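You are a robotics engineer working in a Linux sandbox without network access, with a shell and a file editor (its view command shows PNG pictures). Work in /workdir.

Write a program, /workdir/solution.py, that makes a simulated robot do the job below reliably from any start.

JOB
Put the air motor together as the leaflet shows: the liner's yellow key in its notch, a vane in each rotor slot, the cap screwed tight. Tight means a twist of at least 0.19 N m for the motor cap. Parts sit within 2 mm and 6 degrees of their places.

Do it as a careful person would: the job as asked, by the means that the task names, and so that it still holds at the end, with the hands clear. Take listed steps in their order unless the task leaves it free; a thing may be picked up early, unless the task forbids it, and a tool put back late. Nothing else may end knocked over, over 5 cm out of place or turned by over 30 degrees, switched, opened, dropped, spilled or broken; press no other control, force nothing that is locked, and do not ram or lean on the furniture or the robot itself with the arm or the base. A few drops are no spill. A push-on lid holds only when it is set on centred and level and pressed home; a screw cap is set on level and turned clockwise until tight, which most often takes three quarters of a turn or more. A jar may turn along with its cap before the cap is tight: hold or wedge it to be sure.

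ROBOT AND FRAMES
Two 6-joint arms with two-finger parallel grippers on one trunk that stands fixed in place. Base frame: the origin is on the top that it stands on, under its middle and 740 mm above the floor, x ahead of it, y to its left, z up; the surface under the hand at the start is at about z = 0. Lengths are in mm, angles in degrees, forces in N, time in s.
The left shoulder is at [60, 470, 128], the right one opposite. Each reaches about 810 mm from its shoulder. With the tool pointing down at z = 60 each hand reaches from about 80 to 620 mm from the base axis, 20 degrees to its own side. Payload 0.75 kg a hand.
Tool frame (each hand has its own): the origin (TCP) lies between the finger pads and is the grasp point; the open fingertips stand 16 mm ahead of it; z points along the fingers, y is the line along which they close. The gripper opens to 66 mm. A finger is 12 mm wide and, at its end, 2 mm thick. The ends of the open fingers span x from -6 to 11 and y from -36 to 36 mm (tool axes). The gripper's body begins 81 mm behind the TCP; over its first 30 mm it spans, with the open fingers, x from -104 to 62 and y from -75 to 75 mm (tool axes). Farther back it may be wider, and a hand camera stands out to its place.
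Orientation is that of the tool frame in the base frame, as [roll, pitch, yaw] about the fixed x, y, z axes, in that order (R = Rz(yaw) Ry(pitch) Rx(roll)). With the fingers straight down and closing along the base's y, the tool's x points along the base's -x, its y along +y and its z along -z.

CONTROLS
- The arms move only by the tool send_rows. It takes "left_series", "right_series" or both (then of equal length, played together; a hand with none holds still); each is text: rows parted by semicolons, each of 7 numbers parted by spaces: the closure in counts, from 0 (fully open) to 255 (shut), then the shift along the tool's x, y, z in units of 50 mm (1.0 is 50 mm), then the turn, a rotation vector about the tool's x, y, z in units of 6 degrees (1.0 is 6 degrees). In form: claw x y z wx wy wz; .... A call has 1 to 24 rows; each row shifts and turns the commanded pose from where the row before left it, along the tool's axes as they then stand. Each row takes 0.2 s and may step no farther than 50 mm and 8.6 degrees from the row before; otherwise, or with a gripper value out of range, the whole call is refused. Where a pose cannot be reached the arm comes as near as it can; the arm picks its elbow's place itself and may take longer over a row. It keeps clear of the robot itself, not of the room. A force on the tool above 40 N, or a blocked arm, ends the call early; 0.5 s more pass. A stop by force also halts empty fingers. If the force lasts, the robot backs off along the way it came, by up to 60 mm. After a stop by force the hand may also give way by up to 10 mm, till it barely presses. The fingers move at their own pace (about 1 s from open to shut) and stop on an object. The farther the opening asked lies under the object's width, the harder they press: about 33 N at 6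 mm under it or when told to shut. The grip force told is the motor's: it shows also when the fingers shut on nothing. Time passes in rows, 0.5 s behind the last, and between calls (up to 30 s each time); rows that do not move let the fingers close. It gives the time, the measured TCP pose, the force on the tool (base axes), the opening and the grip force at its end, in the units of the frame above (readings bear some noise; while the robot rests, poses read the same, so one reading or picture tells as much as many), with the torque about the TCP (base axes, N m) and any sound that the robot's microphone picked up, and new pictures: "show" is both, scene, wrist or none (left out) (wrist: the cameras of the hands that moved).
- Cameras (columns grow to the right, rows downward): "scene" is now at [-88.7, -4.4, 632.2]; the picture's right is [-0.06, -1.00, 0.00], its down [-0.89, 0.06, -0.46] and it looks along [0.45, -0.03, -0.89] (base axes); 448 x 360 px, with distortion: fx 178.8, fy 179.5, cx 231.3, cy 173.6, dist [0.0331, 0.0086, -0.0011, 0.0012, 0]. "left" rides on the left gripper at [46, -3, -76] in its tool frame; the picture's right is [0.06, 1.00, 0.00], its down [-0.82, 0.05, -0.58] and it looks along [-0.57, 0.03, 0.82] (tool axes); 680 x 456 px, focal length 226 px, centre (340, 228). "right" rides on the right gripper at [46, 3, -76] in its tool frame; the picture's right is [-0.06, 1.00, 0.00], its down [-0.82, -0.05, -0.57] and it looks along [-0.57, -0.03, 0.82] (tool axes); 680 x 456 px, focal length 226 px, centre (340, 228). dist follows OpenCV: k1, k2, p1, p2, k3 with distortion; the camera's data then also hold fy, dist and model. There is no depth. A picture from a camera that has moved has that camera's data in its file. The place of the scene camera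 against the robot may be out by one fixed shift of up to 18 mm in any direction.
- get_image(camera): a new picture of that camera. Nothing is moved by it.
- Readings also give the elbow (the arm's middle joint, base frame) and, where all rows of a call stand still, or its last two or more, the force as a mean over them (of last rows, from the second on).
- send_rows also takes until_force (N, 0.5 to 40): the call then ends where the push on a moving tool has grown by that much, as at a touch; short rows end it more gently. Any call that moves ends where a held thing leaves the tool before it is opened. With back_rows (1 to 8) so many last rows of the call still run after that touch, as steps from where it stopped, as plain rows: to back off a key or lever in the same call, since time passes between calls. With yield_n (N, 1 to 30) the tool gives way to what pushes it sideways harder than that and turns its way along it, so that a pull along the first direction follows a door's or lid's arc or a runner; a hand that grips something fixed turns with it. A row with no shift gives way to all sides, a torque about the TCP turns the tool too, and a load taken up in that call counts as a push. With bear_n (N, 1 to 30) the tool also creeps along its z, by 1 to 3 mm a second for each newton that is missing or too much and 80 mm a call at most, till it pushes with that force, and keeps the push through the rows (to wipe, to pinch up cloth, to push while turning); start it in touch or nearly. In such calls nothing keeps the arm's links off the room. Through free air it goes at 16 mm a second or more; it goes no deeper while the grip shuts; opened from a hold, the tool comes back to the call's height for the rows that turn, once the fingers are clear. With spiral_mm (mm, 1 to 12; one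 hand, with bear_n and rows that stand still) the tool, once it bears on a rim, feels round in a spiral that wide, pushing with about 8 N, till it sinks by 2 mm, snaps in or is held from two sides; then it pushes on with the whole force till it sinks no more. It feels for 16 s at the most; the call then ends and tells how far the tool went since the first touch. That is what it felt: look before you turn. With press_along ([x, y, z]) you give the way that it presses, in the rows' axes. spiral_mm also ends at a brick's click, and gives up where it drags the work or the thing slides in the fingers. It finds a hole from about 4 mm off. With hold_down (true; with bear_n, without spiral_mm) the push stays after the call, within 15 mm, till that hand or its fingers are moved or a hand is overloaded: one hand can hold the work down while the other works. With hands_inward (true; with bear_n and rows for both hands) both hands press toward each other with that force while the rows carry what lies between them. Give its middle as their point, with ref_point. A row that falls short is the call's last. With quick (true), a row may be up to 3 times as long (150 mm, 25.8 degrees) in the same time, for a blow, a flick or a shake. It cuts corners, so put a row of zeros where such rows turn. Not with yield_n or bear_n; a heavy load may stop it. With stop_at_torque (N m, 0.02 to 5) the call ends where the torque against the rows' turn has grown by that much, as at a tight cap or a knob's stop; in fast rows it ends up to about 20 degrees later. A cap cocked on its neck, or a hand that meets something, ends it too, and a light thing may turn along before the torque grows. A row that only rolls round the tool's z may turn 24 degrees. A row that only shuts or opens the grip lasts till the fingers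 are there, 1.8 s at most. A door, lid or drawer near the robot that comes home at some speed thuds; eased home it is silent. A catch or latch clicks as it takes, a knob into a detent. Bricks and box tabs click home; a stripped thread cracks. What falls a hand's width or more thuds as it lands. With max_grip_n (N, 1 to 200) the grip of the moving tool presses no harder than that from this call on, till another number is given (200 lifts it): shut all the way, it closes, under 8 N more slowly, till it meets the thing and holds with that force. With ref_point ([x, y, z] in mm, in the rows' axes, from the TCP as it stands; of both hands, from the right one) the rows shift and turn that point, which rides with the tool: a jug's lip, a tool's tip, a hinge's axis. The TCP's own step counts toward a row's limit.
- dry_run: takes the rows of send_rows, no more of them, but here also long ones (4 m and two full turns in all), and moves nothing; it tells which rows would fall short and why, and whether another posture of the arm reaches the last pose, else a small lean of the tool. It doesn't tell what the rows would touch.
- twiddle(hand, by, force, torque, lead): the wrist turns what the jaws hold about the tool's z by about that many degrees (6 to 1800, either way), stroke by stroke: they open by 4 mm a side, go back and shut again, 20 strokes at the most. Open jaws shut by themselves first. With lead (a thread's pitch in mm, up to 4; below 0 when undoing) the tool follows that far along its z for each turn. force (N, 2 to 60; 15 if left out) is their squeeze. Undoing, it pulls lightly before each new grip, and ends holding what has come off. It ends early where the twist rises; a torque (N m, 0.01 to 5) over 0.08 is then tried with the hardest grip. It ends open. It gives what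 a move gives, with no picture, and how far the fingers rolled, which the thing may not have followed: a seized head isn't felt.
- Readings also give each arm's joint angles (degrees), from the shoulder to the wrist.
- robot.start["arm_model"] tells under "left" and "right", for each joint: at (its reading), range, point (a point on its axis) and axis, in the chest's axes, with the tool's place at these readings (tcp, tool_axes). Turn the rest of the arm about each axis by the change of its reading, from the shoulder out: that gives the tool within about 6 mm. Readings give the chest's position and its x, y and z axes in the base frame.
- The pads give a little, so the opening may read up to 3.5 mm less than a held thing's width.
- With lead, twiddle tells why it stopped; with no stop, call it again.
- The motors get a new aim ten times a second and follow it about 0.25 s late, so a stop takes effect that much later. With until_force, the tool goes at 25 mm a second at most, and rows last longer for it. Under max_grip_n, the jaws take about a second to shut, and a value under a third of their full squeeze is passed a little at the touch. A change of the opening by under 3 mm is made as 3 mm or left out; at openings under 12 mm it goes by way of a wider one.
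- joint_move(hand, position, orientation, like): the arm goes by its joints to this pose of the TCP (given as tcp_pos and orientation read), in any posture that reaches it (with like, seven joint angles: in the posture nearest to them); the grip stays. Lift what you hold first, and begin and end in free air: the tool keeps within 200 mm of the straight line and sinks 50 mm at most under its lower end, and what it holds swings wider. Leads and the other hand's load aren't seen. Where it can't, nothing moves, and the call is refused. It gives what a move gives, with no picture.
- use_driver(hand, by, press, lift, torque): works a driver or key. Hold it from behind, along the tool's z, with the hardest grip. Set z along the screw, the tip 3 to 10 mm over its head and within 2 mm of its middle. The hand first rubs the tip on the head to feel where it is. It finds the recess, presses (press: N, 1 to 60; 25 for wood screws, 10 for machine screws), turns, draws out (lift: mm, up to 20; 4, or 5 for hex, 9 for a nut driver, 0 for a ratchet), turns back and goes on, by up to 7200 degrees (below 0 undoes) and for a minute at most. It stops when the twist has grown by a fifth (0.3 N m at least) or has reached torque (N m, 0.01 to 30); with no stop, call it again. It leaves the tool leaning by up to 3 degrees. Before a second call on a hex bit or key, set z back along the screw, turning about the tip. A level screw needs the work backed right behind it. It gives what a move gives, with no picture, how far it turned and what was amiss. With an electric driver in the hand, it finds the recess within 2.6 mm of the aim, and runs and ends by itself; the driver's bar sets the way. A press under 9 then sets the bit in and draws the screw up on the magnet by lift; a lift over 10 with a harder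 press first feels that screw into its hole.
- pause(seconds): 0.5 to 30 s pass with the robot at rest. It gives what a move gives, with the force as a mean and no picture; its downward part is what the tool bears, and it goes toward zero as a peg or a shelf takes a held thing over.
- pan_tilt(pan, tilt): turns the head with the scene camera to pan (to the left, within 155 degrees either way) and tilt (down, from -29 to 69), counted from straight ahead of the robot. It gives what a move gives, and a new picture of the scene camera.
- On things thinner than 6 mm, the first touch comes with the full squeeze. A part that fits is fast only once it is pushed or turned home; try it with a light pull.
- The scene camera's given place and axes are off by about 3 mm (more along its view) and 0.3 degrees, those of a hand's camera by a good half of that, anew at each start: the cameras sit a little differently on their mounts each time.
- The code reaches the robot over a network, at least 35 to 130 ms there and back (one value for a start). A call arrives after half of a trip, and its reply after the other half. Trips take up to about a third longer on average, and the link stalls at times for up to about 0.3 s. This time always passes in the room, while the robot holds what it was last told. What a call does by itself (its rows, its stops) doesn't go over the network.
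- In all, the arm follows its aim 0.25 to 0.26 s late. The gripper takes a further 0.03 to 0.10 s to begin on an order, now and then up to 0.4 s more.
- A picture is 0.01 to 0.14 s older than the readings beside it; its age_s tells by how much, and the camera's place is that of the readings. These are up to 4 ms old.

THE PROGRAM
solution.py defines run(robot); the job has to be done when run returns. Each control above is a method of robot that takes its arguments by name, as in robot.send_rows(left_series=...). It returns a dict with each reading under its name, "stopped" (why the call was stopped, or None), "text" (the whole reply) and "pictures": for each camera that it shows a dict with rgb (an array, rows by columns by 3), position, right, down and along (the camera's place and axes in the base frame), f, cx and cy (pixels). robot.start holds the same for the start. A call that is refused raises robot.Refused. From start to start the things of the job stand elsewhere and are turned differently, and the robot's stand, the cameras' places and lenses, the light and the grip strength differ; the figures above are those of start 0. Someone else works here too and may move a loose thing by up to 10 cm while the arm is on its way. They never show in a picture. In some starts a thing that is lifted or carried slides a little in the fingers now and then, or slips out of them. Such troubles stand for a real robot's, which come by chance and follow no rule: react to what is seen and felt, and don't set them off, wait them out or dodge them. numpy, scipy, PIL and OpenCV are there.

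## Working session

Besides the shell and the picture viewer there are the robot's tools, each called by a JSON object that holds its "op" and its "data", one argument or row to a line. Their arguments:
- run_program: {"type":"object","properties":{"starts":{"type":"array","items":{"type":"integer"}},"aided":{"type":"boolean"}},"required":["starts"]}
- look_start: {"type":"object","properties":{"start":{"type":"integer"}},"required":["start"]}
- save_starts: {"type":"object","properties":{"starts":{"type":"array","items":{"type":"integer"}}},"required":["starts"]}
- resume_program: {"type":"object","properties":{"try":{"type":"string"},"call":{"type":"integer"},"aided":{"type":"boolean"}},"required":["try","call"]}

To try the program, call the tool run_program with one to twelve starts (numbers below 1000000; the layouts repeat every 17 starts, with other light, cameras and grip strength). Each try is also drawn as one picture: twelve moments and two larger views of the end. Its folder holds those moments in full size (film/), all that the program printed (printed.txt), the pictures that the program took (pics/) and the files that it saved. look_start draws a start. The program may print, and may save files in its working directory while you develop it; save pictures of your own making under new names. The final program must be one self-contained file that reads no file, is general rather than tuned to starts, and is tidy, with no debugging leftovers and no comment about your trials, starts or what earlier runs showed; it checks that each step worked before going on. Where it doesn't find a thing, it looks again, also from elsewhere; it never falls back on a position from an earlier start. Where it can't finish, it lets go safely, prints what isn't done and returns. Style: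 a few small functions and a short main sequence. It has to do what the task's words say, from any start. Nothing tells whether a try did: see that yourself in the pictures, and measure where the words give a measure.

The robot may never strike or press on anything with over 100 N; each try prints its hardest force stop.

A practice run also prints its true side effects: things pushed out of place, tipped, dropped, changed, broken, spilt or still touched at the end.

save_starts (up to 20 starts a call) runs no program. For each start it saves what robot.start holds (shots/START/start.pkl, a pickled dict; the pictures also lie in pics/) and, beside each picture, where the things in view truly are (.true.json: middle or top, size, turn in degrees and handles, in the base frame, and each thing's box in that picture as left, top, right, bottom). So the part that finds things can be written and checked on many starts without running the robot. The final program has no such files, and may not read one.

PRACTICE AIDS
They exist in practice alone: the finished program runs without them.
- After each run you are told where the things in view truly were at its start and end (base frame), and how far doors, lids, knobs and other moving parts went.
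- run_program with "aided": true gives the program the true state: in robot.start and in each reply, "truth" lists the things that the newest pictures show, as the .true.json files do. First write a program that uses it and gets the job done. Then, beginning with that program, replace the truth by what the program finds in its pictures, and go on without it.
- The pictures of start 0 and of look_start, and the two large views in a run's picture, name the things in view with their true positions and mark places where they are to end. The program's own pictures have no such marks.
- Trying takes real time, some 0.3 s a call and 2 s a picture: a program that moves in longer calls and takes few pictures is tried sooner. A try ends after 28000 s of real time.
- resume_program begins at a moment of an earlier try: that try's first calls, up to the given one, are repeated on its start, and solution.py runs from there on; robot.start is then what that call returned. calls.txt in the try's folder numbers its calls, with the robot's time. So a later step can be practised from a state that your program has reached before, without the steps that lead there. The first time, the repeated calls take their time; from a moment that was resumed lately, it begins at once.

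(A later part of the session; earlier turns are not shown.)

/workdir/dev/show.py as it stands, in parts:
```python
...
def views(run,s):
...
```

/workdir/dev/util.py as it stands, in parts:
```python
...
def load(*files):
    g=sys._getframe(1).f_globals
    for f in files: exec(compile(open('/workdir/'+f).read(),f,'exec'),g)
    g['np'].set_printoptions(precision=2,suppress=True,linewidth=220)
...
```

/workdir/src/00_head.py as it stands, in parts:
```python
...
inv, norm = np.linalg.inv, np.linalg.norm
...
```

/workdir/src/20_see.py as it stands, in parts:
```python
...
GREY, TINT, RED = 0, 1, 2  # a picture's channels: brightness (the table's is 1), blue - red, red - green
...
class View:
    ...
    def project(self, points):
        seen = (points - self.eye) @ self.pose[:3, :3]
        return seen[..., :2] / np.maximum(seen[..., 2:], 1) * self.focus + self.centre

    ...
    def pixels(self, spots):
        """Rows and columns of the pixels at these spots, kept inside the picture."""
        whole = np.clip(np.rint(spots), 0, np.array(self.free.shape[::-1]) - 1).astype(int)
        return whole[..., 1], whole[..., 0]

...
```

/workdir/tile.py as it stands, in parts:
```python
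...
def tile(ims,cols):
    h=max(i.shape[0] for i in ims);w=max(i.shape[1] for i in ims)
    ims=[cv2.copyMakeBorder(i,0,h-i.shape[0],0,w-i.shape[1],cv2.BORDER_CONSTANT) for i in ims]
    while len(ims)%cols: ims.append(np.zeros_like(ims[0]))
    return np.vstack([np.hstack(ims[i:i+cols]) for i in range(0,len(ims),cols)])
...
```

```bash
cd /workdir; cat dev/util.py dev/show.py dev/z.py; ls runs/018_start3 runs/018_start3/pics | head -120; grep -n "" runs/018_start3/printed.txt | cut -c1-220 | sed -n 60,200p
```

```text
import sys,pickle,json,glob,time
sys.path.insert(0,'/workdir')
from tile import tile
def load(*files):
    g=sys._getframe(1).f_globals
    for f in files: exec(compile(open('/workdir/'+f).read(),f,'exec'),g)
    g['np'].set_printoptions(precision=2,suppress=True,linewidth=220)
class Fake:
    def __init__(s,start): s.start=start
def draw(view,items,box=None,scale=3,rgb=None,label='',G=None):
    import numpy as np,cv2
    g=G or sys._getframe(1).f_globals
    pts=[]
    for shape,pose,others in items:
        rows=g['visible_edges'](shape,pose,view,others);P=g['carry'](pose,rows[:,:3]);sp,n=view.normals(P,rows[:,3:6]@pose[:3,:3].T)
        ok=view.free[view.pixels(sp)]>0
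        if ok.any():
            o,st=view.seek(sp[ok],n[ok],rows[ok,6:],1.5);pts.append(np.c_[sp[ok],(st>.025)&(np.abs(o)<.9)])
    pts=np.vstack(pts) if pts else np.zeros((0,3))
    if rgb is None: rgb=view.rgb
    if box is None or len(box)==2:
        w,h=box or (200,150);c=(pts[:,:2].min(0)+pts[:,:2].max(0))/2 if len(pts) else np.array([340,150])
        box=(int(np.clip(c[0]-w/2,0,rgb.shape[1]-w)),int(np.clip(c[1]-h/2,0,rgb.shape[0]-h)),w,h)
    x,y,w,h=box
    im=cv2.resize((255*(rgb[y:y+h,x:x+w,::-1]/255.)**.8).astype(np.uint8),None,fx=scale,fy=scale,interpolation=cv2.INTER_CUBIC)
    for u,v,k in pts: cv2.circle(im,tuple(np.int32(((np.array([u-x,v-y])+.5)*scale-.5)*8)),8,(0,255,0) if k else (0,0,255),-1,16,3)
    cv2.putText(im,label,(4,14),0,.5,(0,255,255),1);return im
from util import *
load('src/00_head.py','src/10_arm.py','src/20_see.py','src/30_shapes.py')
def views(run,s):
    start,log,H,cal=pickle.load(open(f'runs/{run}_start{s}/log.pkl','rb'))
    arms={}
    for k,side in enumerate(('left','right')):
        A=arms[side]=Arm(Fake(start),side);A.bias=cal[k][0];A.mount=cal[k][1]
    out=[]
    for e in log:
        if e[0]=='scene':
            p=e[1];v=View(p,camera_pose(p),np.median(p['rgb'][100:200,140:300],(0,1)));v.rgb=p['rgb'];v.name='scene';v.t=None;v.truth=[]
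        else:
            A=arms[e[0]];A.reading=e[2];p=e[2]['pictures'][A.side];v=View(p,A.camera(),A.white);v.rgb=p['rgb'];v.name=e[1];v.t=e[3] if len(e)>3 else None;v.truth=e[2].get('truth',[])
            for sg in (1,-1): v.cover(carry(A.tool(),finger_outline(A.width(),sg)),3)
        v.start=s;out.append(v)
    return H,out
if __name__=='__main__':
    ims=[]
    for s in (0,4):
        H,V=views('015',s)
        for v in V:
            t=[t for t in v.truth if 'slotted' in t['name']]
            if t: print(s,v.name,t[0])
            if v.name in ('slotted rotor','brass end plate'): ims.append(v.rgb[:260,100:580,::-1].copy())
    cv2.imwrite('view/a.png',tile(ims,4))
from show import *
import sys
name=sys.argv[1];key={'slotted rotor':'slotted rotor'}.get(name,name);ims=[];R=int(sys.argv[2]);n=int(sys.argv[3])
C=[]
for run,s in [a.split(':') for a in sys.argv[4:]]:
    H,V=views(run,s)
    for v in V:
        for t in v.truth:
            if t['name']==name:
                c=np.array(t['centre'],float);d=norm(c-v.eye);p=v.project(c[None])[0]
                if 40<p[0]<640 and 30<p[1]<300 and v.free[v.pixels(p)]: C.append((d,s,v,p,t))
C.sort(key=lambda c:c[0])
for d,s,v,p,t in C[:n]:
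    r=R*226/d*1.15;k=380/(2*r)
    M=np.array([[-k,0,190+k*p[0]],[0,-k,190+k*p[1]]]);im=cv2.warpAffine(v.rgb[...,::-1],M,(380,380),flags=cv2.INTER_CUBIC)
    im=(255*(im/255.)**.75).astype(np.uint8);cv2.putText(im,f"{s} d{d:.0f} y{t['yaw']} t{t['tilt']}",(4,14),0,.5,(0,255,255),1);ims.append(im)
cv2.imwrite('view/a.png',tile(ims,5))
runs/018_start3:
calls.txt
film
film.png
log.pkl
pics
printed.txt
solution.py

runs/018_start3/pics:
000_left.json
000_left.png
000_right.json
000_right.png
000_scene.json
000_scene.png
003_scene.json
003_scene.png
005_left.json
005_left.png
008_left.json
008_left.png
010_left.json
010_left.png
013_left.json
013_left.png
015_left.json
015_left.png
018_left.json
018_left.png
021_right.json
021_right.png
024_right.json
024_right.png
027_right.json
027_right.png
029_right.json
029_right.png
032_right.json
032_right.png
034_right.json
034_right.png
037_scene.json
037_scene.png
043_left.json
043_left.png
050_left.json
050_left.png
058_left.json
058_left.png
062_left.json
062_left.png
067_left.json
067_left.png
077_left.json
077_left.png
081_left.json
081_left.png
086_left.json
086_left.png
095_left.json
095_left.png
098_left.json
098_left.png
104_left.json
104_left.png
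111_left.json
111_left.png
120_left.json
120_left.png
124_left.json
124_left.png
128_left.json
128_left.png
137_left.json
137_left.png
152_left.json
152_left.png
156_left.json
156_left.png
164_left.json
164_left.png
172_left.json
172_left.png
179_left.json
179_left.png
182_left.json
182_left.png
186_left.json
186_left.png
195_left.json
195_left.png
203_left.json
203_left.png
207_left.json
207_left.png
215_left.json
215_left.png
218_left.json
218_left.png
225_left.json
225_left.png
231_left.json
231_left.png
234_left.json
234_left.png
239_left.json
239_left.png
247_left.json
247_left.png
255_left.json
255_left.png
259_left.json
259_left.png
267_left.json
267_left.png
270_left.json
270_left.png
276_left.json
276_left.png
60:   ease [  6.91  -2.45 -19.  ] lag [ 0.18 -0.59  0.29  0.03 -0.39  0.16]
61:   ease [  4.95  -1.75 -14.6 ] lag [ 0.19 -0.59  0.32 -0.04 -0.34  0.16]
62:   ease [  3.36  -1.47 -10.3 ] lag [ 0.17 -0.53  0.26 -0.04 -0.34  0.14]
63:   ease [ 1.86 -0.39 -5.61] lag [ 0.18 -0.67  0.47 -0.04 -0.41  0.16]
64:   ease [ 0.89 -0.04 -2.9 ] lag [ 0.18 -0.59  0.51  0.03 -0.46  0.17]
65:   ease [ 0.59  0.36 -1.1 ] lag [ 0.22 -0.66  0.65  0.04 -0.53  0.22]
66:housing 0.7136150234741784 [-0.18  0.56 -0.23  0.4   0.15  0.06]
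67:gate [ 0.47  0.09 -0.81 -0.57 -0.25  0.05]
68:   ease [  0.47   0.09 -21.31] lag [ 0.23 -0.69  0.64 -0.03 -0.56  0.22]
69:   ease [  0.56  -1.02 -12.42] lag [ 0.16 -0.77 -0.06  0.02 -0.13  0.1 ]
70:   ease [  0.05  -0.22 -10.41] lag [ 0.19 -0.69  0.29 -0.04 -0.35  0.15]
71:   ease [-0.09 -0.83 -4.02] lag [ 0.14 -0.7  -0.06 -0.04 -0.12  0.18]
72:   ease [-0.27 -0.46 -3.61] lag [ 0.11 -0.62  0.21  0.02 -0.42  0.08]
73:   ease [-0.82  0.72 -1.51] lag [ 0.12 -0.78  0.55  0.03 -0.46  0.1 ]
74:   ease [-0.47 -0.07  0.69] lag [ 0.11 -0.72  0.24  0.02 -0.35  0.07]
75:   push [ -0.47  -0.07 -13.81  -0.73  -0.41   0.06] 0.0 [2.2, -4.0, 2.4]
76:   push [ -0.63   0.04 -10.91  -0.69  -0.32   0.06] 1.1 [1.3, -4.1, 2.5]
77:   push [-0.52 -0.16 -7.61 -0.69 -0.32  0.07] 1.8 [0.5, -2.0, 3.4]
78:   push [-0.55  0.11 -3.71 -0.72 -0.41  0.07] 1.9 [2.0, -2.4, 2.0]
79:   push [-0.24  0.01 -1.11 -0.72 -0.41  0.07] 3.3 [3.4, -6.6, 12.9]
80:   push [-0.39  0.09 -0.7  -0.44 -0.19  0.05] 6.9 [3.3, -6.0, 17.5]
81:   push [-1.11  0.23  0.91 -0.22 -0.15 -0.07] 9.3 [3.0, -5.8, 18.8]
82:held 0.54 [ 1.68 -0.54  2.37 -1.37 -3.18  0.14] w 45.2 [([294.0, 0.0, 79.0], -88.0, 0)]
83:at [ 2.78 -0.77  1.26 -1.15 -3.02  0.22]
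84:done 0.5934959349593496 [ 0.25 -0.14 -0.68 -0.26 -1.19  0.84] [([294.0, 0.0, 79.0], -88.0, 0)]
85:plan vane 0.09027620998159659 left lean 0.0 q [-43.98   0.57 127.25  -0.05  51.19 -38.59] 0.0
86:block 0.9363636363636364 [ 0.18  0.51 -0.21 -0.03 -0.09  0.35]
87:see vane 0.97 [-0.3   1.23 -0.05  0.04 -0.04  1.13]
88:   ease [ -1.72   4.64 -18.16] lag [ 0.05 -0.01  0.57  0.04 -0.85  0.1 ]
89:   ease [ -0.81   3.61 -12.87] lag [ 0.19 -0.08  0.48 -0.06 -0.75  0.29]
90:   ease [-0.36  2.05 -7.88] lag [ 0.11 -0.03  0.32  0.04 -0.58  0.15]
91:   ease [ 0.06  0.82 -3.1 ] lag [ 0.19 -0.06  0.3  -0.05 -0.58  0.28]
92:   ease [-0.51  0.26 -1.5 ] lag [ 0.05 -0.03  0.36  0.05 -0.61  0.19]
93:   ease [-0.21 -0.14  0.1 ] lag [ 0.04 -0.08  0.27  0.05 -0.48  0.18]
94:block 0.961038961038961 [-0.09  0.05 -0.18  0.02 -0.05 -0.01]
95:see vane 0.96 [-0.1  -0.1   0.02  0.03  0.01 -0.78]
96:   ease [ -0.31  -0.34 -14.76] lag [ 0.09 -0.13  0.26 -0.05 -0.48  0.28]
97:   ease [ -0.09  -0.71 -11.26] lag [ 0.01  0.11  0.22  0.05 -0.61  0.14]
98:   ease [-0.68 -0.72 -6.48] lag [-0.07  0.03  0.24  0.05 -0.56  0.06]
99:   ease [-0.68 -0.36 -2.29] lag [ 0.04 -0.04  0.34 -0.05 -0.65  0.23]
100:   ease [-0.78 -0.26 -0.8 ] lag [ 0.04 -0.09  0.4  -0.05 -0.66  0.23]
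101:grip w 1.8 28.1 moved [ 0.71  0.3  -1.53 -0.02 -0.3  -0.  ]
102:held 0.74 [-0.06  1.    0.    0.1   0.01 -0.32] w 1.8 [([273.0, 267.0, 20.0], -3.0, 1), ([271.0, 231.0, 21.0], -4.0, 0), ([268.0, 195.0, 21.0], -4.0, 0), ([265.0, 159.0, 21.0], -4.0, 0), ([272.0, 247.0, 8.0], -94.0, 
103:held 0.95 [ 1.    0.36  0.08  1.52  0.5  -0.18] w 1.8 [([269.0, 271.0, 65.0], -3.0, 4), ([266.0, 236.0, 21.0], -3.0, 0), ([264.0, 200.0, 21.0], -3.0, 0), ([262.0, 164.0, 21.0], -3.0, 0), ([267.0, 252.0, 8.0], -93.0, 
104:seat 0.06039680153607206 q [-62.6   35.65  61.32  -1.4   82.71  46.8 ]
105:held 0.95 [ 0.23  0.3  -0.1  -0.4  -0.96 -0.03] w 1.8 [([284.0, 22.0, 170.0], -106.0, 0), ([267.0, 252.0, 8.0], -93.0, 0)]
106:   ease [  5.74  -1.85 -20.86] lag [ 0.25 -0.32  0.22 -0.29 -0.23  0.33]
107:   ease [  4.65  -1.67 -16.46] lag [ 0.25 -0.25  0.12 -0.29 -0.2   0.33]
108:   ease [  3.73  -1.51 -11.37] lag [ 0.24 -0.21 -0.06 -0.22 -0.13  0.32]
109:   ease [ 2.82 -0.62 -7.17] lag [ 0.31 -0.21  0.   -0.22 -0.19  0.39]
110:   ease [ 0.24 -0.15 -3.17] lag [ 0.23 -0.34  0.33 -0.22 -0.38  0.33]
111:   ease [ 0.14 -0.05 -0.17] lag [ 0.24 -0.33  0.13 -0.22 -0.2   0.33]
112:housing 0.8043478260869565 [ 0.17  0.02  0.05  0.13 -0.04  0.02]
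113:gate [ 0.14 -0.16  0.23 -0.47  0.01 -0.09]
114:   push [  0.14  -0.16 -34.67  -0.47   0.01  -0.09] 0.0 [1.7, -2.7, 3.5]
115:   push [ -0.15  -0.17 -30.87  -0.47   0.01  -0.08] 0.2 [1.6, -4.0, 4.8]
116:   push [ -0.14   0.02 -26.97  -0.47   0.01  -0.08] 0.3 [1.0, -2.9, 4.3]
117:   push [ -0.34  -0.09 -23.17  -0.47   0.01  -0.08] 0.5 [1.1, -2.6, 4.6]
118:   push [ -0.43  -0.1  -18.67  -0.47   0.01  -0.08] 0.0 [1.7, -3.5, 3.9]
119:   push [ -0.52  -0.21 -14.87  -0.47   0.01  -0.08] 0.2 [1.1, -2.2, 4.1]
120:   push [ -0.39  -0.15 -10.96  -0.37  -0.03  -0.08] 0.3 [1.7, -3.0, 3.7]
121:held 0.44 [-0.35  0.15 -0.   -0.24 -0.55  0.12] w 1.8 [([299.0, 12.0, 90.0], -107.0, 1), ([267.0, 252.0, 8.0], -93.0, 0)]
122:at [ 0.06  0.57 10.57  0.22 -0.55  0.2 ]
123:done 0.7142857142857143 [-0.01  0.08  0.11 -0.06  0.24  3.69] [([299.0, 11.0, 79.0], -109.0, 0), ([267.0, 252.0, 8.0], -93.0, 0)]
124:plan vane 0.09953015963673287 left lean 0.14258275831542733 q [-48.93   4.07 122.79   0.07  52.04 -43.94] 0.0
125:block 0.8771929824561403 [ 0.66  0.16  0.29 -0.09 -0.08 -0.75]
126:see vane 0.79 [-0.02  0.94 -0.03 -0.1  -0.03  0.73]
127:plan vane 0.10351887757005387 left lean 0.3328876228437423 q [-48.7    2.48 124.83   0.01  51.38 -45.66] 0.0
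128:block 0.7256637168141593 [ 0.36  0.24 -0.12 -0.09 -0.02  0.47]
129:see vane 0.81 [ 0.38 -0.11 -0.01  0.22  0.07  0.65]
130:   ease [ -0.11   4.23 -16.66] lag [ 0.12  0.02  0.13  0.07 -0.4   0.02]
131:   ease [  0.01   3.73 -11.37] lag [ 0.2  -0.14  0.14  0.07 -0.26  0.11]
132:   ease [-0.65  2.23 -7.38] lag [ 0.11 -0.15  0.27  0.07 -0.38  0.01]
133:   ease [-0.03  1.43 -2.39] lag [ 0.21 -0.25  0.28  0.07 -0.29  0.1 ]
134:   ease [-0.19 -0.27 -0.8 ] lag [ 0.09 -0.18  0.19  0.08 -0.26 -0.02]
135:block 0.6666666666666666 [-0.24  0.19  0.07 -0.02  0.06  0.23]
136:see vane 0.93 [ 0.08 -0.12  0.03  0.03  0.03 -0.91]
137:   ease [ -0.14  -0.39 -15.39] lag [ 0.08 -0.17  0.11  0.08 -0.19  0.07]
138:   ease [ -0.44  -0.   -12.6 ] lag [ 0.08 -0.05  0.35  0.08 -0.56  0.08]
139:   ease [-0.43 -0.11 -7.71] lag [ 0.07 -0.09  0.32  0.08 -0.48  0.06]
140:   ease [-0.31 -0.72 -2.92] lag [ 0.01 -0.05  0.21  0.09 -0.41 -0.1 ]
141:   ease [-0.51 -0.55 -0.83] lag [ 0.05 -0.13  0.26 -0.   -0.46 -0.01]
142:grip w 1.8 28.0 moved [-0.18  0.1  -1.09  0.    0.1   0.  ]
143:held 0.69 [-0.1   0.85 -0.01 -0.43 -0.05 -0.28] w 1.8 [([266.0, 238.0, 20.0], -1.0, 1), ([264.0, 202.0, 21.0], -3.0, 0), ([262.0, 166.0, 21.0], -3.0, 0), ([267.0, 254.0, 8.0], -93.0, 0)]
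144:held 0.95 [ 0.62  0.4  -0.07  1.67  0.5  -0.18] w 1.8 [([262.0, 242.0, 64.0], -1.0, 3), ([259.0, 207.0, 21.0], -3.0, 0), ([257.0, 171.0, 21.0], -3.0, 0), ([262.0, 259.0, 8.0], -93.0, 0)]
145:seat 0.0526222648504509 q [-64.25  34.09  63.9   -0.63  80.   -44.91]
146:held 0.95 [-0.36  0.27  0.21  0.41 -0.73 -0.08] w 1.8 [([268.0, 15.0, 170.0], -17.0, 1), ([259.0, 207.0, 21.0], -3.0, 0), ([257.0, 171.0, 21.0], -3.0, 0), ([262.0, 259.0, 8.0], -93.0, 0)]
147:   ease [  6.01  -1.53 -20.39] lag [ 0.14 -0.3   0.15  0.08 -0.19  0.21]
148:   ease [  4.52  -1.35 -15.89] lag [ 0.11 -0.29  0.12  0.09 -0.18  0.18]
149:   ease [  4.11  -1.73 -10.59] lag [ 0.19 -0.09 -0.37  0.01  0.04  0.26]
150:   ease [ 2.09 -1.38 -6.41] lag [ 0.11 -0.12 -0.26  0.09 -0.12  0.08]
151:   ease [ 1.12  0.03 -2.2 ] lag [ 0.21 -0.12 -0.26  0.02 -0.04  0.17]
152:   ease [ 0.44  0.58 -0.5 ] lag [ 0.21 -0.18 -0.22  0.09  0.05  0.17]
153:housing 0.8526315789473684 [-0.13 -0.19  0.54 -0.03  0.06  0.02]
154:gate [ 0.44  0.48 -0.2  -0.28 -0.24  0.04]
155:   push [  0.44   0.48 -35.1   -0.28  -0.24   0.04] 0.0 [0.6, -2.6, 3.5]
156:   push [  0.05   0.57 -32.3   -0.28  -0.25   0.04] 1.2 [1.1, -2.3, 3.9]
157:   push [ -0.34   0.56 -27.9   -0.27  -0.25   0.04] 0.8 [0.9, -2.9, 3.9]
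158:   push [ -0.63   0.46 -24.3   -0.27  -0.25  -0.06] 1.2 [0.6, -3.0, 5.2]
159:   push [  0.02  -0.35 -18.32  -0.4   -0.31   0.04] -0.8 [0.9, -5.5, 3.6]
160:   push [ -0.52   0.13 -15.7   -0.27  -0.25   0.04] 0.6 [0.1, -3.4, 4.0]
161:   push [ -0.41   0.22 -12.    -0.27  -0.25   0.04] 0.9 [0.8, -2.5, 3.6]
162:held 0.0 [-0.08 -0.19 -0.    0.21 -0.09  0.07] w 1.8 [([285.0, 4.0, 90.0], -17.0, 1), ([257.0, 171.0, 21.0], -3.0, 0), ([262.0, 259.0, 8.0], -93.0, 0)]
163:at [ 0.35 -0.25 11.6   0.57  0.13  0.03]
164:done 0.2876712328767123 [-0.01 -0.04  0.6   0.06 -0.01  2.18] [([299.0, 11.0, 79.0], -109.0, 0), ([284.0, 4.0, 79.0], -20.0, 0), ([259.0, 207.0, 21.0], -3.0, 0), ([257.0, 171.0, 21.0], -3.0, 0), ([262.0, 259.0, 8.0],
165:plan vane 0.22092127955335342 left lean 5.188504018553942 q [-55.63   5.01 121.57   5.2   49.29 -55.8 ] 0.0
166:block 0.975609756097561 [-0.08  0.21  0.23  0.03  0.03  0.94]
167:see vane 0.77 [-0.32  0.7  -0.04 -0.03 -0.04  0.6 ]
168:plan vane 0.21981277192905962 left lean 5.2039344286805544 q [-55.56   3.65 123.35   5.22  48.82 -55.31] 0.0
169:block 0.9741379310344828 [ 0.08 -0.03 -0.26 -0.02 -0.01 -0.1 ]
170:see vane 0.92 [-0.04  0.24 -0.04  0.21  0.01  0.88]
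171:   ease [ -0.51   4.41 -17.43] lag [ 0.07  0.02  0.25 -0.08 -0.44  0.2 ]
172:   ease [ -0.71   3.03 -13.12] lag [ 0.01  0.13  0.15 -0.1  -0.31  0.15]
173:   ease [-0.68  2.89 -7.95] lag [ 0.06 -0.17  0.39 -0.08 -0.39  0.19]
174:   ease [-0.19  1.49 -3.95] lag [ 0.15 -0.09  0.4  -0.17 -0.42  0.23]
175:   ease [ 0.86 -0.01 -1.16] lag [ 0.18  0.01  0.22 -0.08 -0.41  0.21]
176:block 0.9659090909090909 [-0.23  0.08  0.16  0.01 -0.    0.01]
177:see vane 0.94 [-0.18 -0.1  -0.    0.14 -0.01 -0.61]
178:   ease [  0.55  -0.23 -15.42] lag [ 0.22 -0.07  0.2  -0.16 -0.38  0.31]
179:   ease [  0.13  -0.31 -11.91] lag [ 0.18  0.13  0.17 -0.17 -0.4   0.16]
180:   ease [-0.06 -0.52 -7.23] lag [ 0.13  0.14  0.11 -0.17 -0.35  0.11]
181:   ease [-0.56 -0.04 -3.04] lag [ 0.1   0.11  0.22 -0.16 -0.43  0.08]
182:   ease [ 0.05 -0.94 -0.64] lag [ 0.1   0.21 -0.   -0.18 -0.3   0.1 ]
183:grip w 2.0 28.5 moved [ 0.43 -0.64 -1.09 -0.19  0.22 -0.02]
184:held 0.67 [-0.02  0.22 -0.   -0.77 -0.06 -0.08] w 2.0 [([259.0, 207.0, 20.0], -3.0, 0), ([257.0, 171.0, 21.0], -3.0, 0), ([262.0, 259.0, 8.0], -93.0, 0)]
185:held 0.93 [1.21 0.26 0.37 0.98 0.14 0.8 ] w 2.0 [([256.0, 212.0, 61.0], -2.0, 2), ([254.0, 178.0, 21.0], -4.0, 0), ([260.0, 266.0, 8.0], -94.0, 0)]
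186:seat 0.10807191187980941 q [-63.31  36.25  60.36  -4.07  79.39  47.46]
187:held 0.94 [ 0.18  0.21  0.03 -0.31  0.05 -0.02] w 2.0 [([299.0, 11.0, 79.0], -109.0, 0), ([284.0, 4.0, 79.0], -20.0, 0), ([276.0, -1.0, 170.0], -108.0, 1), ([260.0, 266.0, 8.0], -94.0, 0)]
188:   ease [  6.21  -2.23 -20.39] lag [ 0.27 -0.11 -0.21 -0.27  0.05  0.2 ]
189:   ease [  5.12  -2.15 -15.49] lag [ 0.27  0.03 -0.53 -0.27  0.23  0.2 ]
190:   ease [  3.59  -1.19 -10.4 ] lag [ 0.25 -0.14 -0.33 -0.19  0.14  0.18]
191:   ease [ 2.   -1.01 -6.2 ] lag [ 0.23 -0.07 -0.4  -0.19  0.13  0.16]
192:   ease [ 0.93  0.2  -2.1 ] lag [ 0.31 -0.1  -0.36 -0.26  0.2   0.25]
193:   ease [ 0.05 -0.01 -0.5 ] lag [ 0.28 -0.12 -0.37 -0.26  0.23  0.21]
194:housing 0.8313253012048193 [ 0.04 -0.16 -0.19 -0.34 -0.02  0.05]
195:gate [ 0.01 -0.13 -0.1  -0.4   0.    0.06]
196:   push [  0.01  -0.13 -35.    -0.4    0.     0.06] 0.0 [1.5, -3.2, 4.0]
197:   push [ -0.2   -0.21 -31.21  -0.49   0.03   0.06] 0.2 [2.0, -3.7, 3.9]
198:   push [ -0.67  -0.05 -27.3   -0.39  -0.     0.06] 0.3 [0.9, -3.6, 4.4]
199:   push [ -0.46  -0.36 -23.4   -0.39  -0.     0.06] 0.4 [1.3, -2.7, 4.2]
200:   push [ -0.68  -0.69 -20.01  -0.43  -0.1    0.07] 1.0 [1.8, -4.6, 4.6]
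```

View /workdir/start0/pics/000_scene.png

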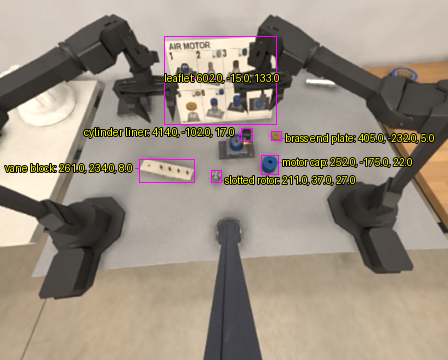

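```bash
cd /workdir && cat > dev/q.py <<'E'
from show import *
ims=[]
for run,s in (('014',6),('014',12),('015',16)):
    H,V=views(run,s)
    print(s,[(v.name,v.eye.round()) for v in V][:8])
    V=V[:7]
    for v in [V[0],V[1],V[3],V[4],V[6]][:]:
        ims.append(cv2.resize(v.rgb[...,::-1],(400,268),interpolation=cv2.INTER_AREA))
cv2.imwrite('view/a.png',tile(ims,5))
E
python3 dev/q.py; cat dev/t2.py | head -50; python3 - <<'E'
import json,glob
for s in range(17):
    f=glob.glob(f'/workdir/shots/{s}/pics/*scene*.true.json')+glob.glob(f'/workdir/shots/{s}/*scene*.true.json')
    d=json.load(open(f[0]))
    d=d if isinstance(d,list) else d.get('things',d)
    if s==0: print(d[0])
    print(s,[(t['name'][:9],[int(c) for c in t.get('centre',t.get('top'))[:2]]) for t in d if not t['name'].startswith('vane ') or 'block' in t['name']], [ (t.get('size'),t.get('yaw'),t.get('tilt')) for t in d if 'leaf' in t['name']])
E
```

```text
6 [('scene', array([-76., -12., 646.])), ('housing', array([235.,  60., 231.])), ('housing', array([182., -20., 182.])), ('housing', array([336.,  53., 181.])), ('housing', array([267.,   4., 192.])), ('housing', array([226., -67., 186.])), ('housing', array([348.,  -8., 186.])), ('survey', array([360., 218., 349.]))]
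12 [('scene', array([-78.,   8., 642.])), ('housing', array([195., 113., 231.])), ('housing', array([127.,  35., 185.])), ('housing', array([290., 107., 187.])), ('housing', array([223.,  48., 202.])), ('housing', array([175., -15., 177.])), ('housing', array([302.,  46., 182.])), ('survey', array([359., 217., 350.]))]
16 [('scene', array([-82., -16., 640.])), ('survey', array([357., 228., 361.])), ('survey', array([231., 223., 357.])), ('survey', array([ 98., 222., 360.])), ('survey', array([ 354., -231.,  363.])), ('survey', array([ 227., -225.,  361.])), ('survey', array([  95., -225.,  363.])), ('vane block', array([279., 212., 192.]))]
import pickle,time
np.set_printoptions(precision=2,suppress=True,linewidth=200)
U=np.array([1,1,1,57.3,57.3,57.3])
def reachable(A,q): return np.all((q>LOWEST)&(q<HIGHEST),-1)
def calibrate(arms,housing):
    def errors(x):
        H=nudged(housing,[x[0],x[1],0,0,0,x[2]]);out=[x[:3]/[30,30,.1]]
        for A,b in zip(arms,x[3:].reshape(2,12)):
            out.append(b/np.r_[[2*DEG]*6,[1.5]*3,[.3*DEG]*3])
            out+=[W@gap(A.camera(q,b)@seen,H) for q,seen,W in A.sightings]
        return np.concatenate(out)
    x=least_squares(errors,np.r_[0,0,0,arms[0].bias,arms[1].bias],x_scale='jac').x
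    arms[0].bias,arms[1].bias=x[3:].reshape(2,12)
    return nudged(housing,[x[0],x[1],0,0,0,x[2]])
def run(robot):
    arms=[Arm(robot,s) for s in ('left','right')];log=[]
    park=lambda A:A.swing(A.solve(shift(300,420*A.sign,270)@downward(0)))
    for A in arms: park(A)
    p=robot.get_image(camera='scene')['pictures']['scene'];log.append(('scene',p))
    v=View(p,camera_pose(p),np.median(p['rgb'][100:200,140:300],(0,1)))
    t=time.time()
    sc,H=best_match(HOUSING,[shift(x,y)@turn(2,a*DEG) for x in (150,250,350,450) for y in (-200,-100,0,100,200) for a in (-15,0,15)],grid(51,3),v,.8)
    print('scene',sc,H[:3,3],heading(H)/DEG,time.time()-t)
    for A in arms:
        print(A.side,A.mount[:3,3])
        az=np.arctan2(*(H[:2,3]-A.shoulder[:2])[::-1])
        for k,(yaw,lean,d) in enumerate(((0,20,130),(50,25,90),(-50,25,90),(0,45,90),(0,0,70),(80,10,70),(-80,10,70))):
            for more in range(0,50,5):
                q=A.solve(shift(*H[:2,3],60)@downward(az,more*DEG)@inv(downward(0))@downward(yaw*DEG,lean*DEG)@shift(z=-d))
                if reachable(A,q): break
            else: print('skip',k);continue
            A.swing(q);v=A.look();log.append((A.side,'housing',A.reading))
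            sc,P=best_match(HOUSING,[H@turn(2,a*DEG) for a in ((-10,-5,0,5,10) if k==0 else (0,))],grid(45 if k==0 else 20,2.5,(-20,-10,0,10,20)),v,2.)
            f=fit(HOUSING,P,[v],doubt(10,10,4,6),reaches=(8,8,6,4,3,2,1.5,1.5))
            print(k,more,round(sc,2),round(f.share,2),gap(f.pose,H)*U)
            W=np.linalg.cholesky(inv(inv(f.firmness)+doubt(.2,.2,.1,.1)**2)).T
            A.sightings.append((A.joints(),inv(v.pose)@f.pose,W));H=calibrate(arms,H)
        for q,seen,W in A.sightings: print('  res',gap(A.camera(q)@seen,H)*U)
        print('bias',A.bias[:6]/DEG,A.bias[6:9],A.bias[9:]/DEG,'H',H[:3,3],heading(H)/DEG)
        for x in (400,270,140):
            q=A.solve(shift(x,230*A.sign,290)@downward(0))
            if not reachable(A,q): print('survey',x,q/DEG);continue
            A.swing(q);A.look();log.append((A.side,'survey',A.reading))
        park(A)
    pickle.dump((robot.start,log,H,[(A.bias,A.mount) for A in arms]),open('log.pkl','wb'))
{'name': 'slotted rotor', 'centre': [211.0, 37.0, 27.0], 'size': [34.0, 34.0, 53.0], 'yaw': -149.0, 'tilt': 0, 'foot_top_z': [0.0, 53.0], 'box': [211, 170, 221, 182]}
0 [('slotted r', [211, 37]), ('rotor van', [266, 253]), ('rotor van', [256, 219]), ('rotor van', [246, 184]), ('rotor van', [235, 150]), ('cylinder ', [414, -102]), ('brass end', [405, -232]), ('motor cap', [252, -175]), ('vane bloc', [261, 234]), ('leaflet', [602, -15])] [([420.0, 193.0, 265.0], -88.0, 0)]
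1 [('slotted r', [151, 203]), ('rotor van', [275, 163]), ('cylinder ', [277, -75]), ('brass end', [327, -175]), ('motor cap', [426, -54]), ('vane bloc', [258, 250]), ('torch', [715, -420]), ('leaflet', [654, 153]), ('notebook', [675, 530])] [([420.0, 193.0, 265.0], -90.0, 0)]
2 [('slotted r', [443, -28]), ('rotor van', [391, 138]), ('rotor van', [409, 107]), ('rotor van', [426, 75]), ('rotor van', [444, 44]), ('cylinder ', [172, -275]), ('brass end', [372, -284]), ('motor cap', [271, -120]), ('vane bloc', [401, 121]), ('leaflet', [635, -113])] [([420.0, 193.0, 265.0], -89.0, 0)]
3 [('slotted r', [165, 287]), ('rotor van', [274, 266]), ('rotor van', [271, 230]), ('rotor van', [268, 194]), ('cylinder ', [423, 28]), ('brass end', [424, -190]), ('motor cap', [132, -346]), ('vane bloc', [272, 246]), ('torch', [665, -470]), ('leaflet', [635, 95]), ('notebook', [625, 480])] [([420.0, 193.0, 265.0], -86.0, 0)]
4 [('slotted r', [244, -9]), ('rotor van', [283, 151]), ('rotor van', [266, 119]), ('rotor van', [249, 88]), ('cylinder ', [305, -244]), ('brass end', [372, -40]), ('motor cap', [85, -75]), ('vane bloc', [273, 133]), ('leaflet', [538, 8]), ('notebook', [525, 380])] [([420.0, 193.0, 265.0], -84.0, 0)]
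5 [('slotted r', [279, 244]), ('cylinder ', [196, -361]), ('brass end', [179, -71]), ('motor cap', [30, 103]), ('torch', [565, -420]), ('vane bloc', [189, 235]), ('notebook', [525, 530]), ('masking t', [565, -820])] []
6 [('slotted r', [199, 95]), ('rotor van', [293, 258]), ('rotor van', [313, 228]), ('rotor van', [333, 198]), ('rotor van', [353, 168]), ('cylinder ', [276, 63]), ('brass end', [173, -191]), ('motor cap', [185, -286]), ('vane bloc', [304, 241]), ('leaflet', [503, -124]), ('notebook', [625, 430])] [([420.0, 193.0, 265.0], -93.0, 0)]
7 [('slotted r', [404, 225]), ('rotor van', [233, 177]), ('rotor van', [239, 142]), ('rotor van', [245, 106]), ('rotor van', [250, 70]), ('cylinder ', [384, -173]), ('brass end', [306, -349]), ('motor cap', [264, -50]), ('vane bloc', [237, 157]), ('leaflet', [623, -127])] [([420.0, 193.0, 265.0], -73.0, 0)]
8 [('slotted r', [198, 199]), ('rotor van', [104, 280]), ('rotor van', [97, 244]), ('cylinder ', [90, -160]), ('brass end', [200, -147]), ('motor cap', [260, -247]), ('torch', [515, -470]), ('vane bloc', [100, 260]), ('notebook', [475, 480])] []
9 [('slotted r', [132, 3]), ('rotor van', [327, 285]), ('rotor van', [326, 249]), ('rotor van', [324, 213]), ('rotor van', [322, 177]), ('cylinder ', [214, 181]), ('brass end', [226, -345]), ('motor cap', [94, -146]), ('vane bloc', [326, 265]), ('leaflet', [607, 57])] [([420.0, 193.0, 265.0], -89.0, 0)]
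10 [('slotted r', [334, 109]), ('cylinder ', [138, 21]), ('brass end', [332, 8]), ('motor cap', [113, -235]), ('torch', [615, -470]), ('vane bloc', [115, 258]), ('notebook', [575, 480])] []
11 [('slotted r', [101, 123]), ('rotor van', [252, 236]), ('rotor van', [272, 206]), ('rotor van', [293, 177]), ('rotor van', [313, 147]), ('cylinder ', [335, -30]), ('brass end', [264, -210]), ('motor cap', [194, -78]), ('vane bloc', [263, 220]), ('leaflet', [559, 25]), ('notebook', [575, 530])] [([420.0, 193.0, 265.0], -84.0, 0)]
12 [('slotted r', [336, 315]), ('rotor van', [184, 310]), ('cylinder ', [116, 36]), ('brass end', [115, -242]), ('motor cap', [337, -267]), ('torch', [615, -470]), ('vane bloc', [182, 291]), ('notebook', [575, 480])] []
13 [('slotted r', [181, 113]), ('rotor van', [298, 246]), ('rotor van', [291, 210]), ('rotor van', [283, 175]), ('rotor van', [276, 140]), ('cylinder ', [422, 129]), ('brass end', [379, -162]), ('motor cap', [463, -31]), ('vane bloc', [294, 226]), ('leaflet', [631, 16])] [([420.0, 193.0, 265.0], -88.0, 0)]
14 [('slotted r', [375, 217]), ('cylinder ', [102, -71]), ('brass end', [258, -217]), ('motor cap', [322, -48]), ('vane bloc', [124, 229]), ('leaflet', [552, 117]), ('notebook', [575, 530])] [([420.0, 193.0, 265.0], -81.0, 0)]
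15 [('slotted r', [316, 52]), ('rotor van', [138, 178]), ('rotor van', [122, 145]), ('rotor van', [106, 113]), ('cylinder ', [220, -241]), ('brass end', [307, -207]), ('motor cap', [229, -517]), ('leaflet', [504, -205]), ('vane bloc', [129, 160]), ('notebook', [575, 380])] [([420.0, 193.0, 265.0], -77.0, 0)]
16 [('slotted r', [385, -35]), ('rotor van', [336, 177]), ('rotor van', [321, 144]), ('rotor van', [307, 111]), ('rotor van', [292, 78]), ('cylinder ', [282, -226]), ('brass end', [169, -65]), ('motor cap', [298, -349]), ('vane bloc', [328, 159]), ('leaflet', [559, -133]), ('notebook', [625, 380])] [([420.0, 193.0, 265.0], -106.0, 0)]
```

View /workdir/view/a.png

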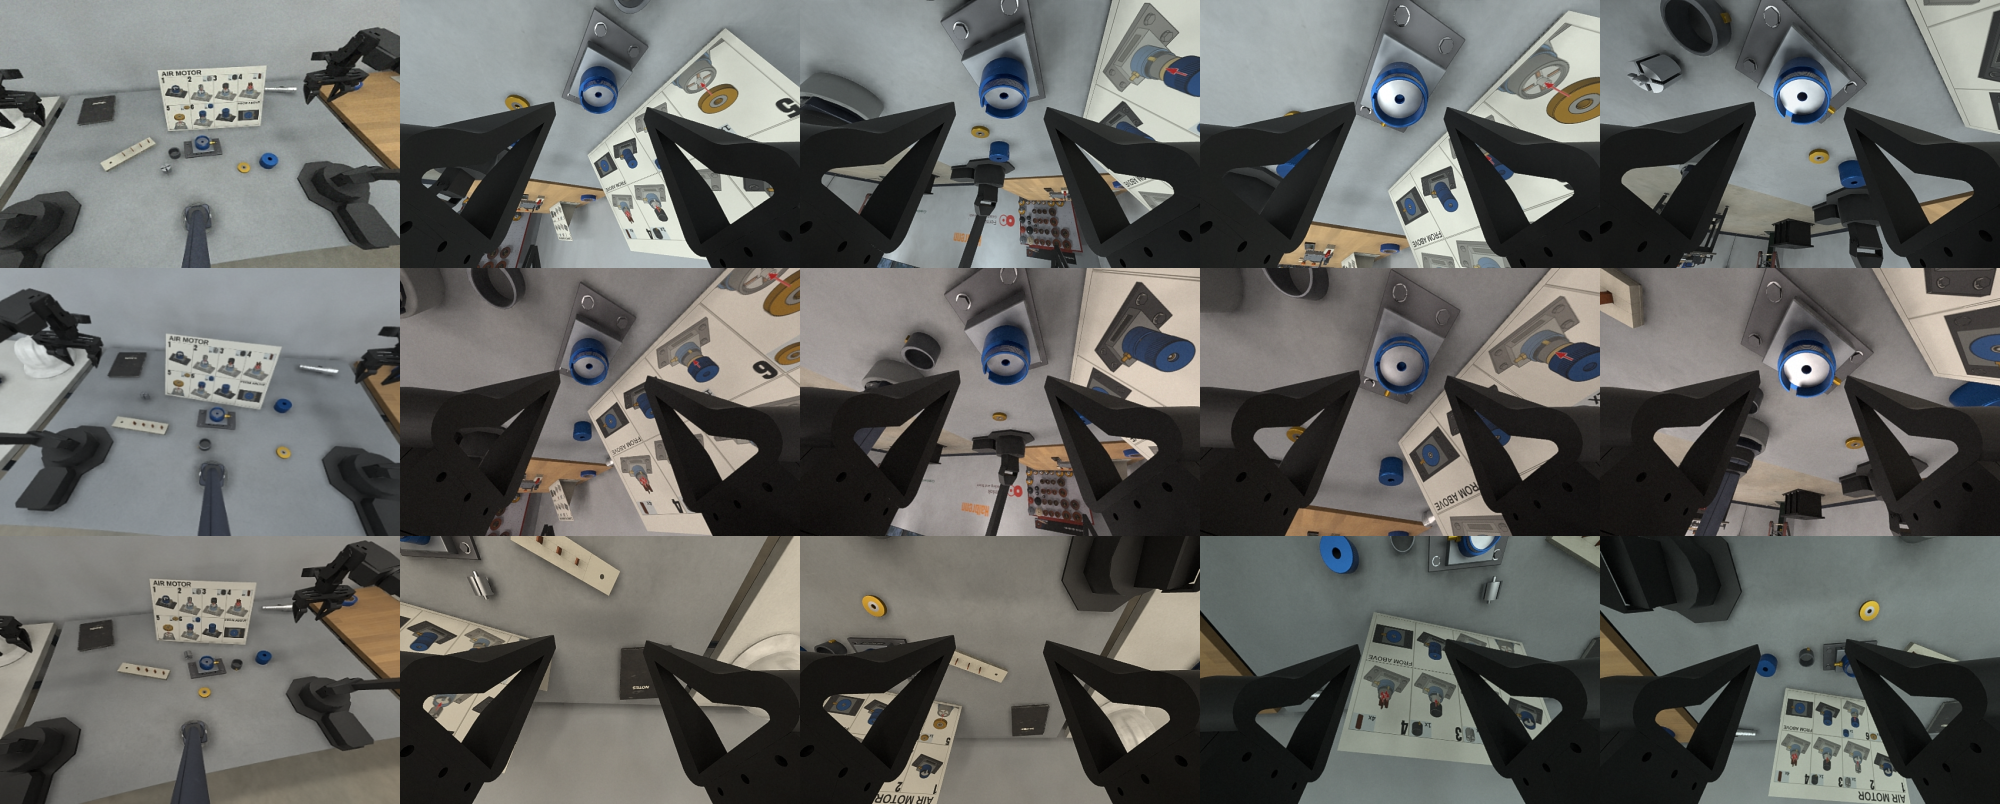

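```bash
cd /workdir && cat > src/45_survey.py <<'E'
# ------------------------------------------------------------------ survey

CELL, CORNER = 4.0, np.array([-160.0, -700.0, 0.0])
CELLS = CORNER + CELL * np.stack(np.meshgrid(np.arange(230), np.arange(350), 0, indexing="ij"), -1)[:, :, 0]


def roughness(view):
    """How strong the edges are at each pixel, against the brightness there."""
    slope = np.hypot(cv2.Sobel(view.image, -1, 1, 0), cv2.Sobel(view.image, -1, 0, 1)) / 8
    return norm(slope, axis=-1) / (cv2.GaussianBlur(view.image[..., GREY], (0, 0), 2) + 0.3)


def bare_table(view):
    """The largest smooth, grey patch in a picture."""
    grey = (view.image[..., GREY] > 0.45) & (np.abs(view.image[..., TINT:]).max(-1) < 0.2)
    smooth = np.uint8((roughness(view) < 0.02) & grey) & view.free
    _, labels, stats, _ = cv2.connectedComponentsWithStats(cv2.morphologyEx(smooth, cv2.MORPH_OPEN, np.ones((3, 3))), connectivity=4)
    return labels == 1 + stats[1:, cv2.CC_STAT_AREA].argmax()


def from_above(view, picture, height=0.0):
    return picture[view.pixels(view.project(CELLS + [0, 0, height]))]
E
cat > dev/q.py <<'E'
from show import *
load('src/45_survey.py')
ims=[]
for run,s in (('014',6),('014',12),('015',16),('014',5),('015',4),('015',2)):
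    H,V=views(run,s)
    V=[v for v in V if v.name in('scene','survey')]
    n=sum(from_above(v,bare_table(v)).astype(int) for v in V)
    o=from_above(V[0],cv2.undistort(V[0].rgb,np.eye(3),None))
    g=from_above(V[0],V[0].image[...,0])
    r=sum(from_above(v,(np.minimum(roughness(v),.1)*v.free),15) for v in V)/(sum(from_above(v,v.free,15) for v in V)+.1)
    for m in (g*160,np.minimum(n,3)*80,r*3000): ims.append(cv2.cvtColor(cv2.resize(np.clip(m,0,255).astype(np.uint8)[::-1,::-1],None,fx=.95,fy=.95),cv2.COLOR_GRAY2BGR))
cv2.imwrite('view/a.png',tile(ims,6))
E
python3 dev/q.py
```

```text
(no output)
```

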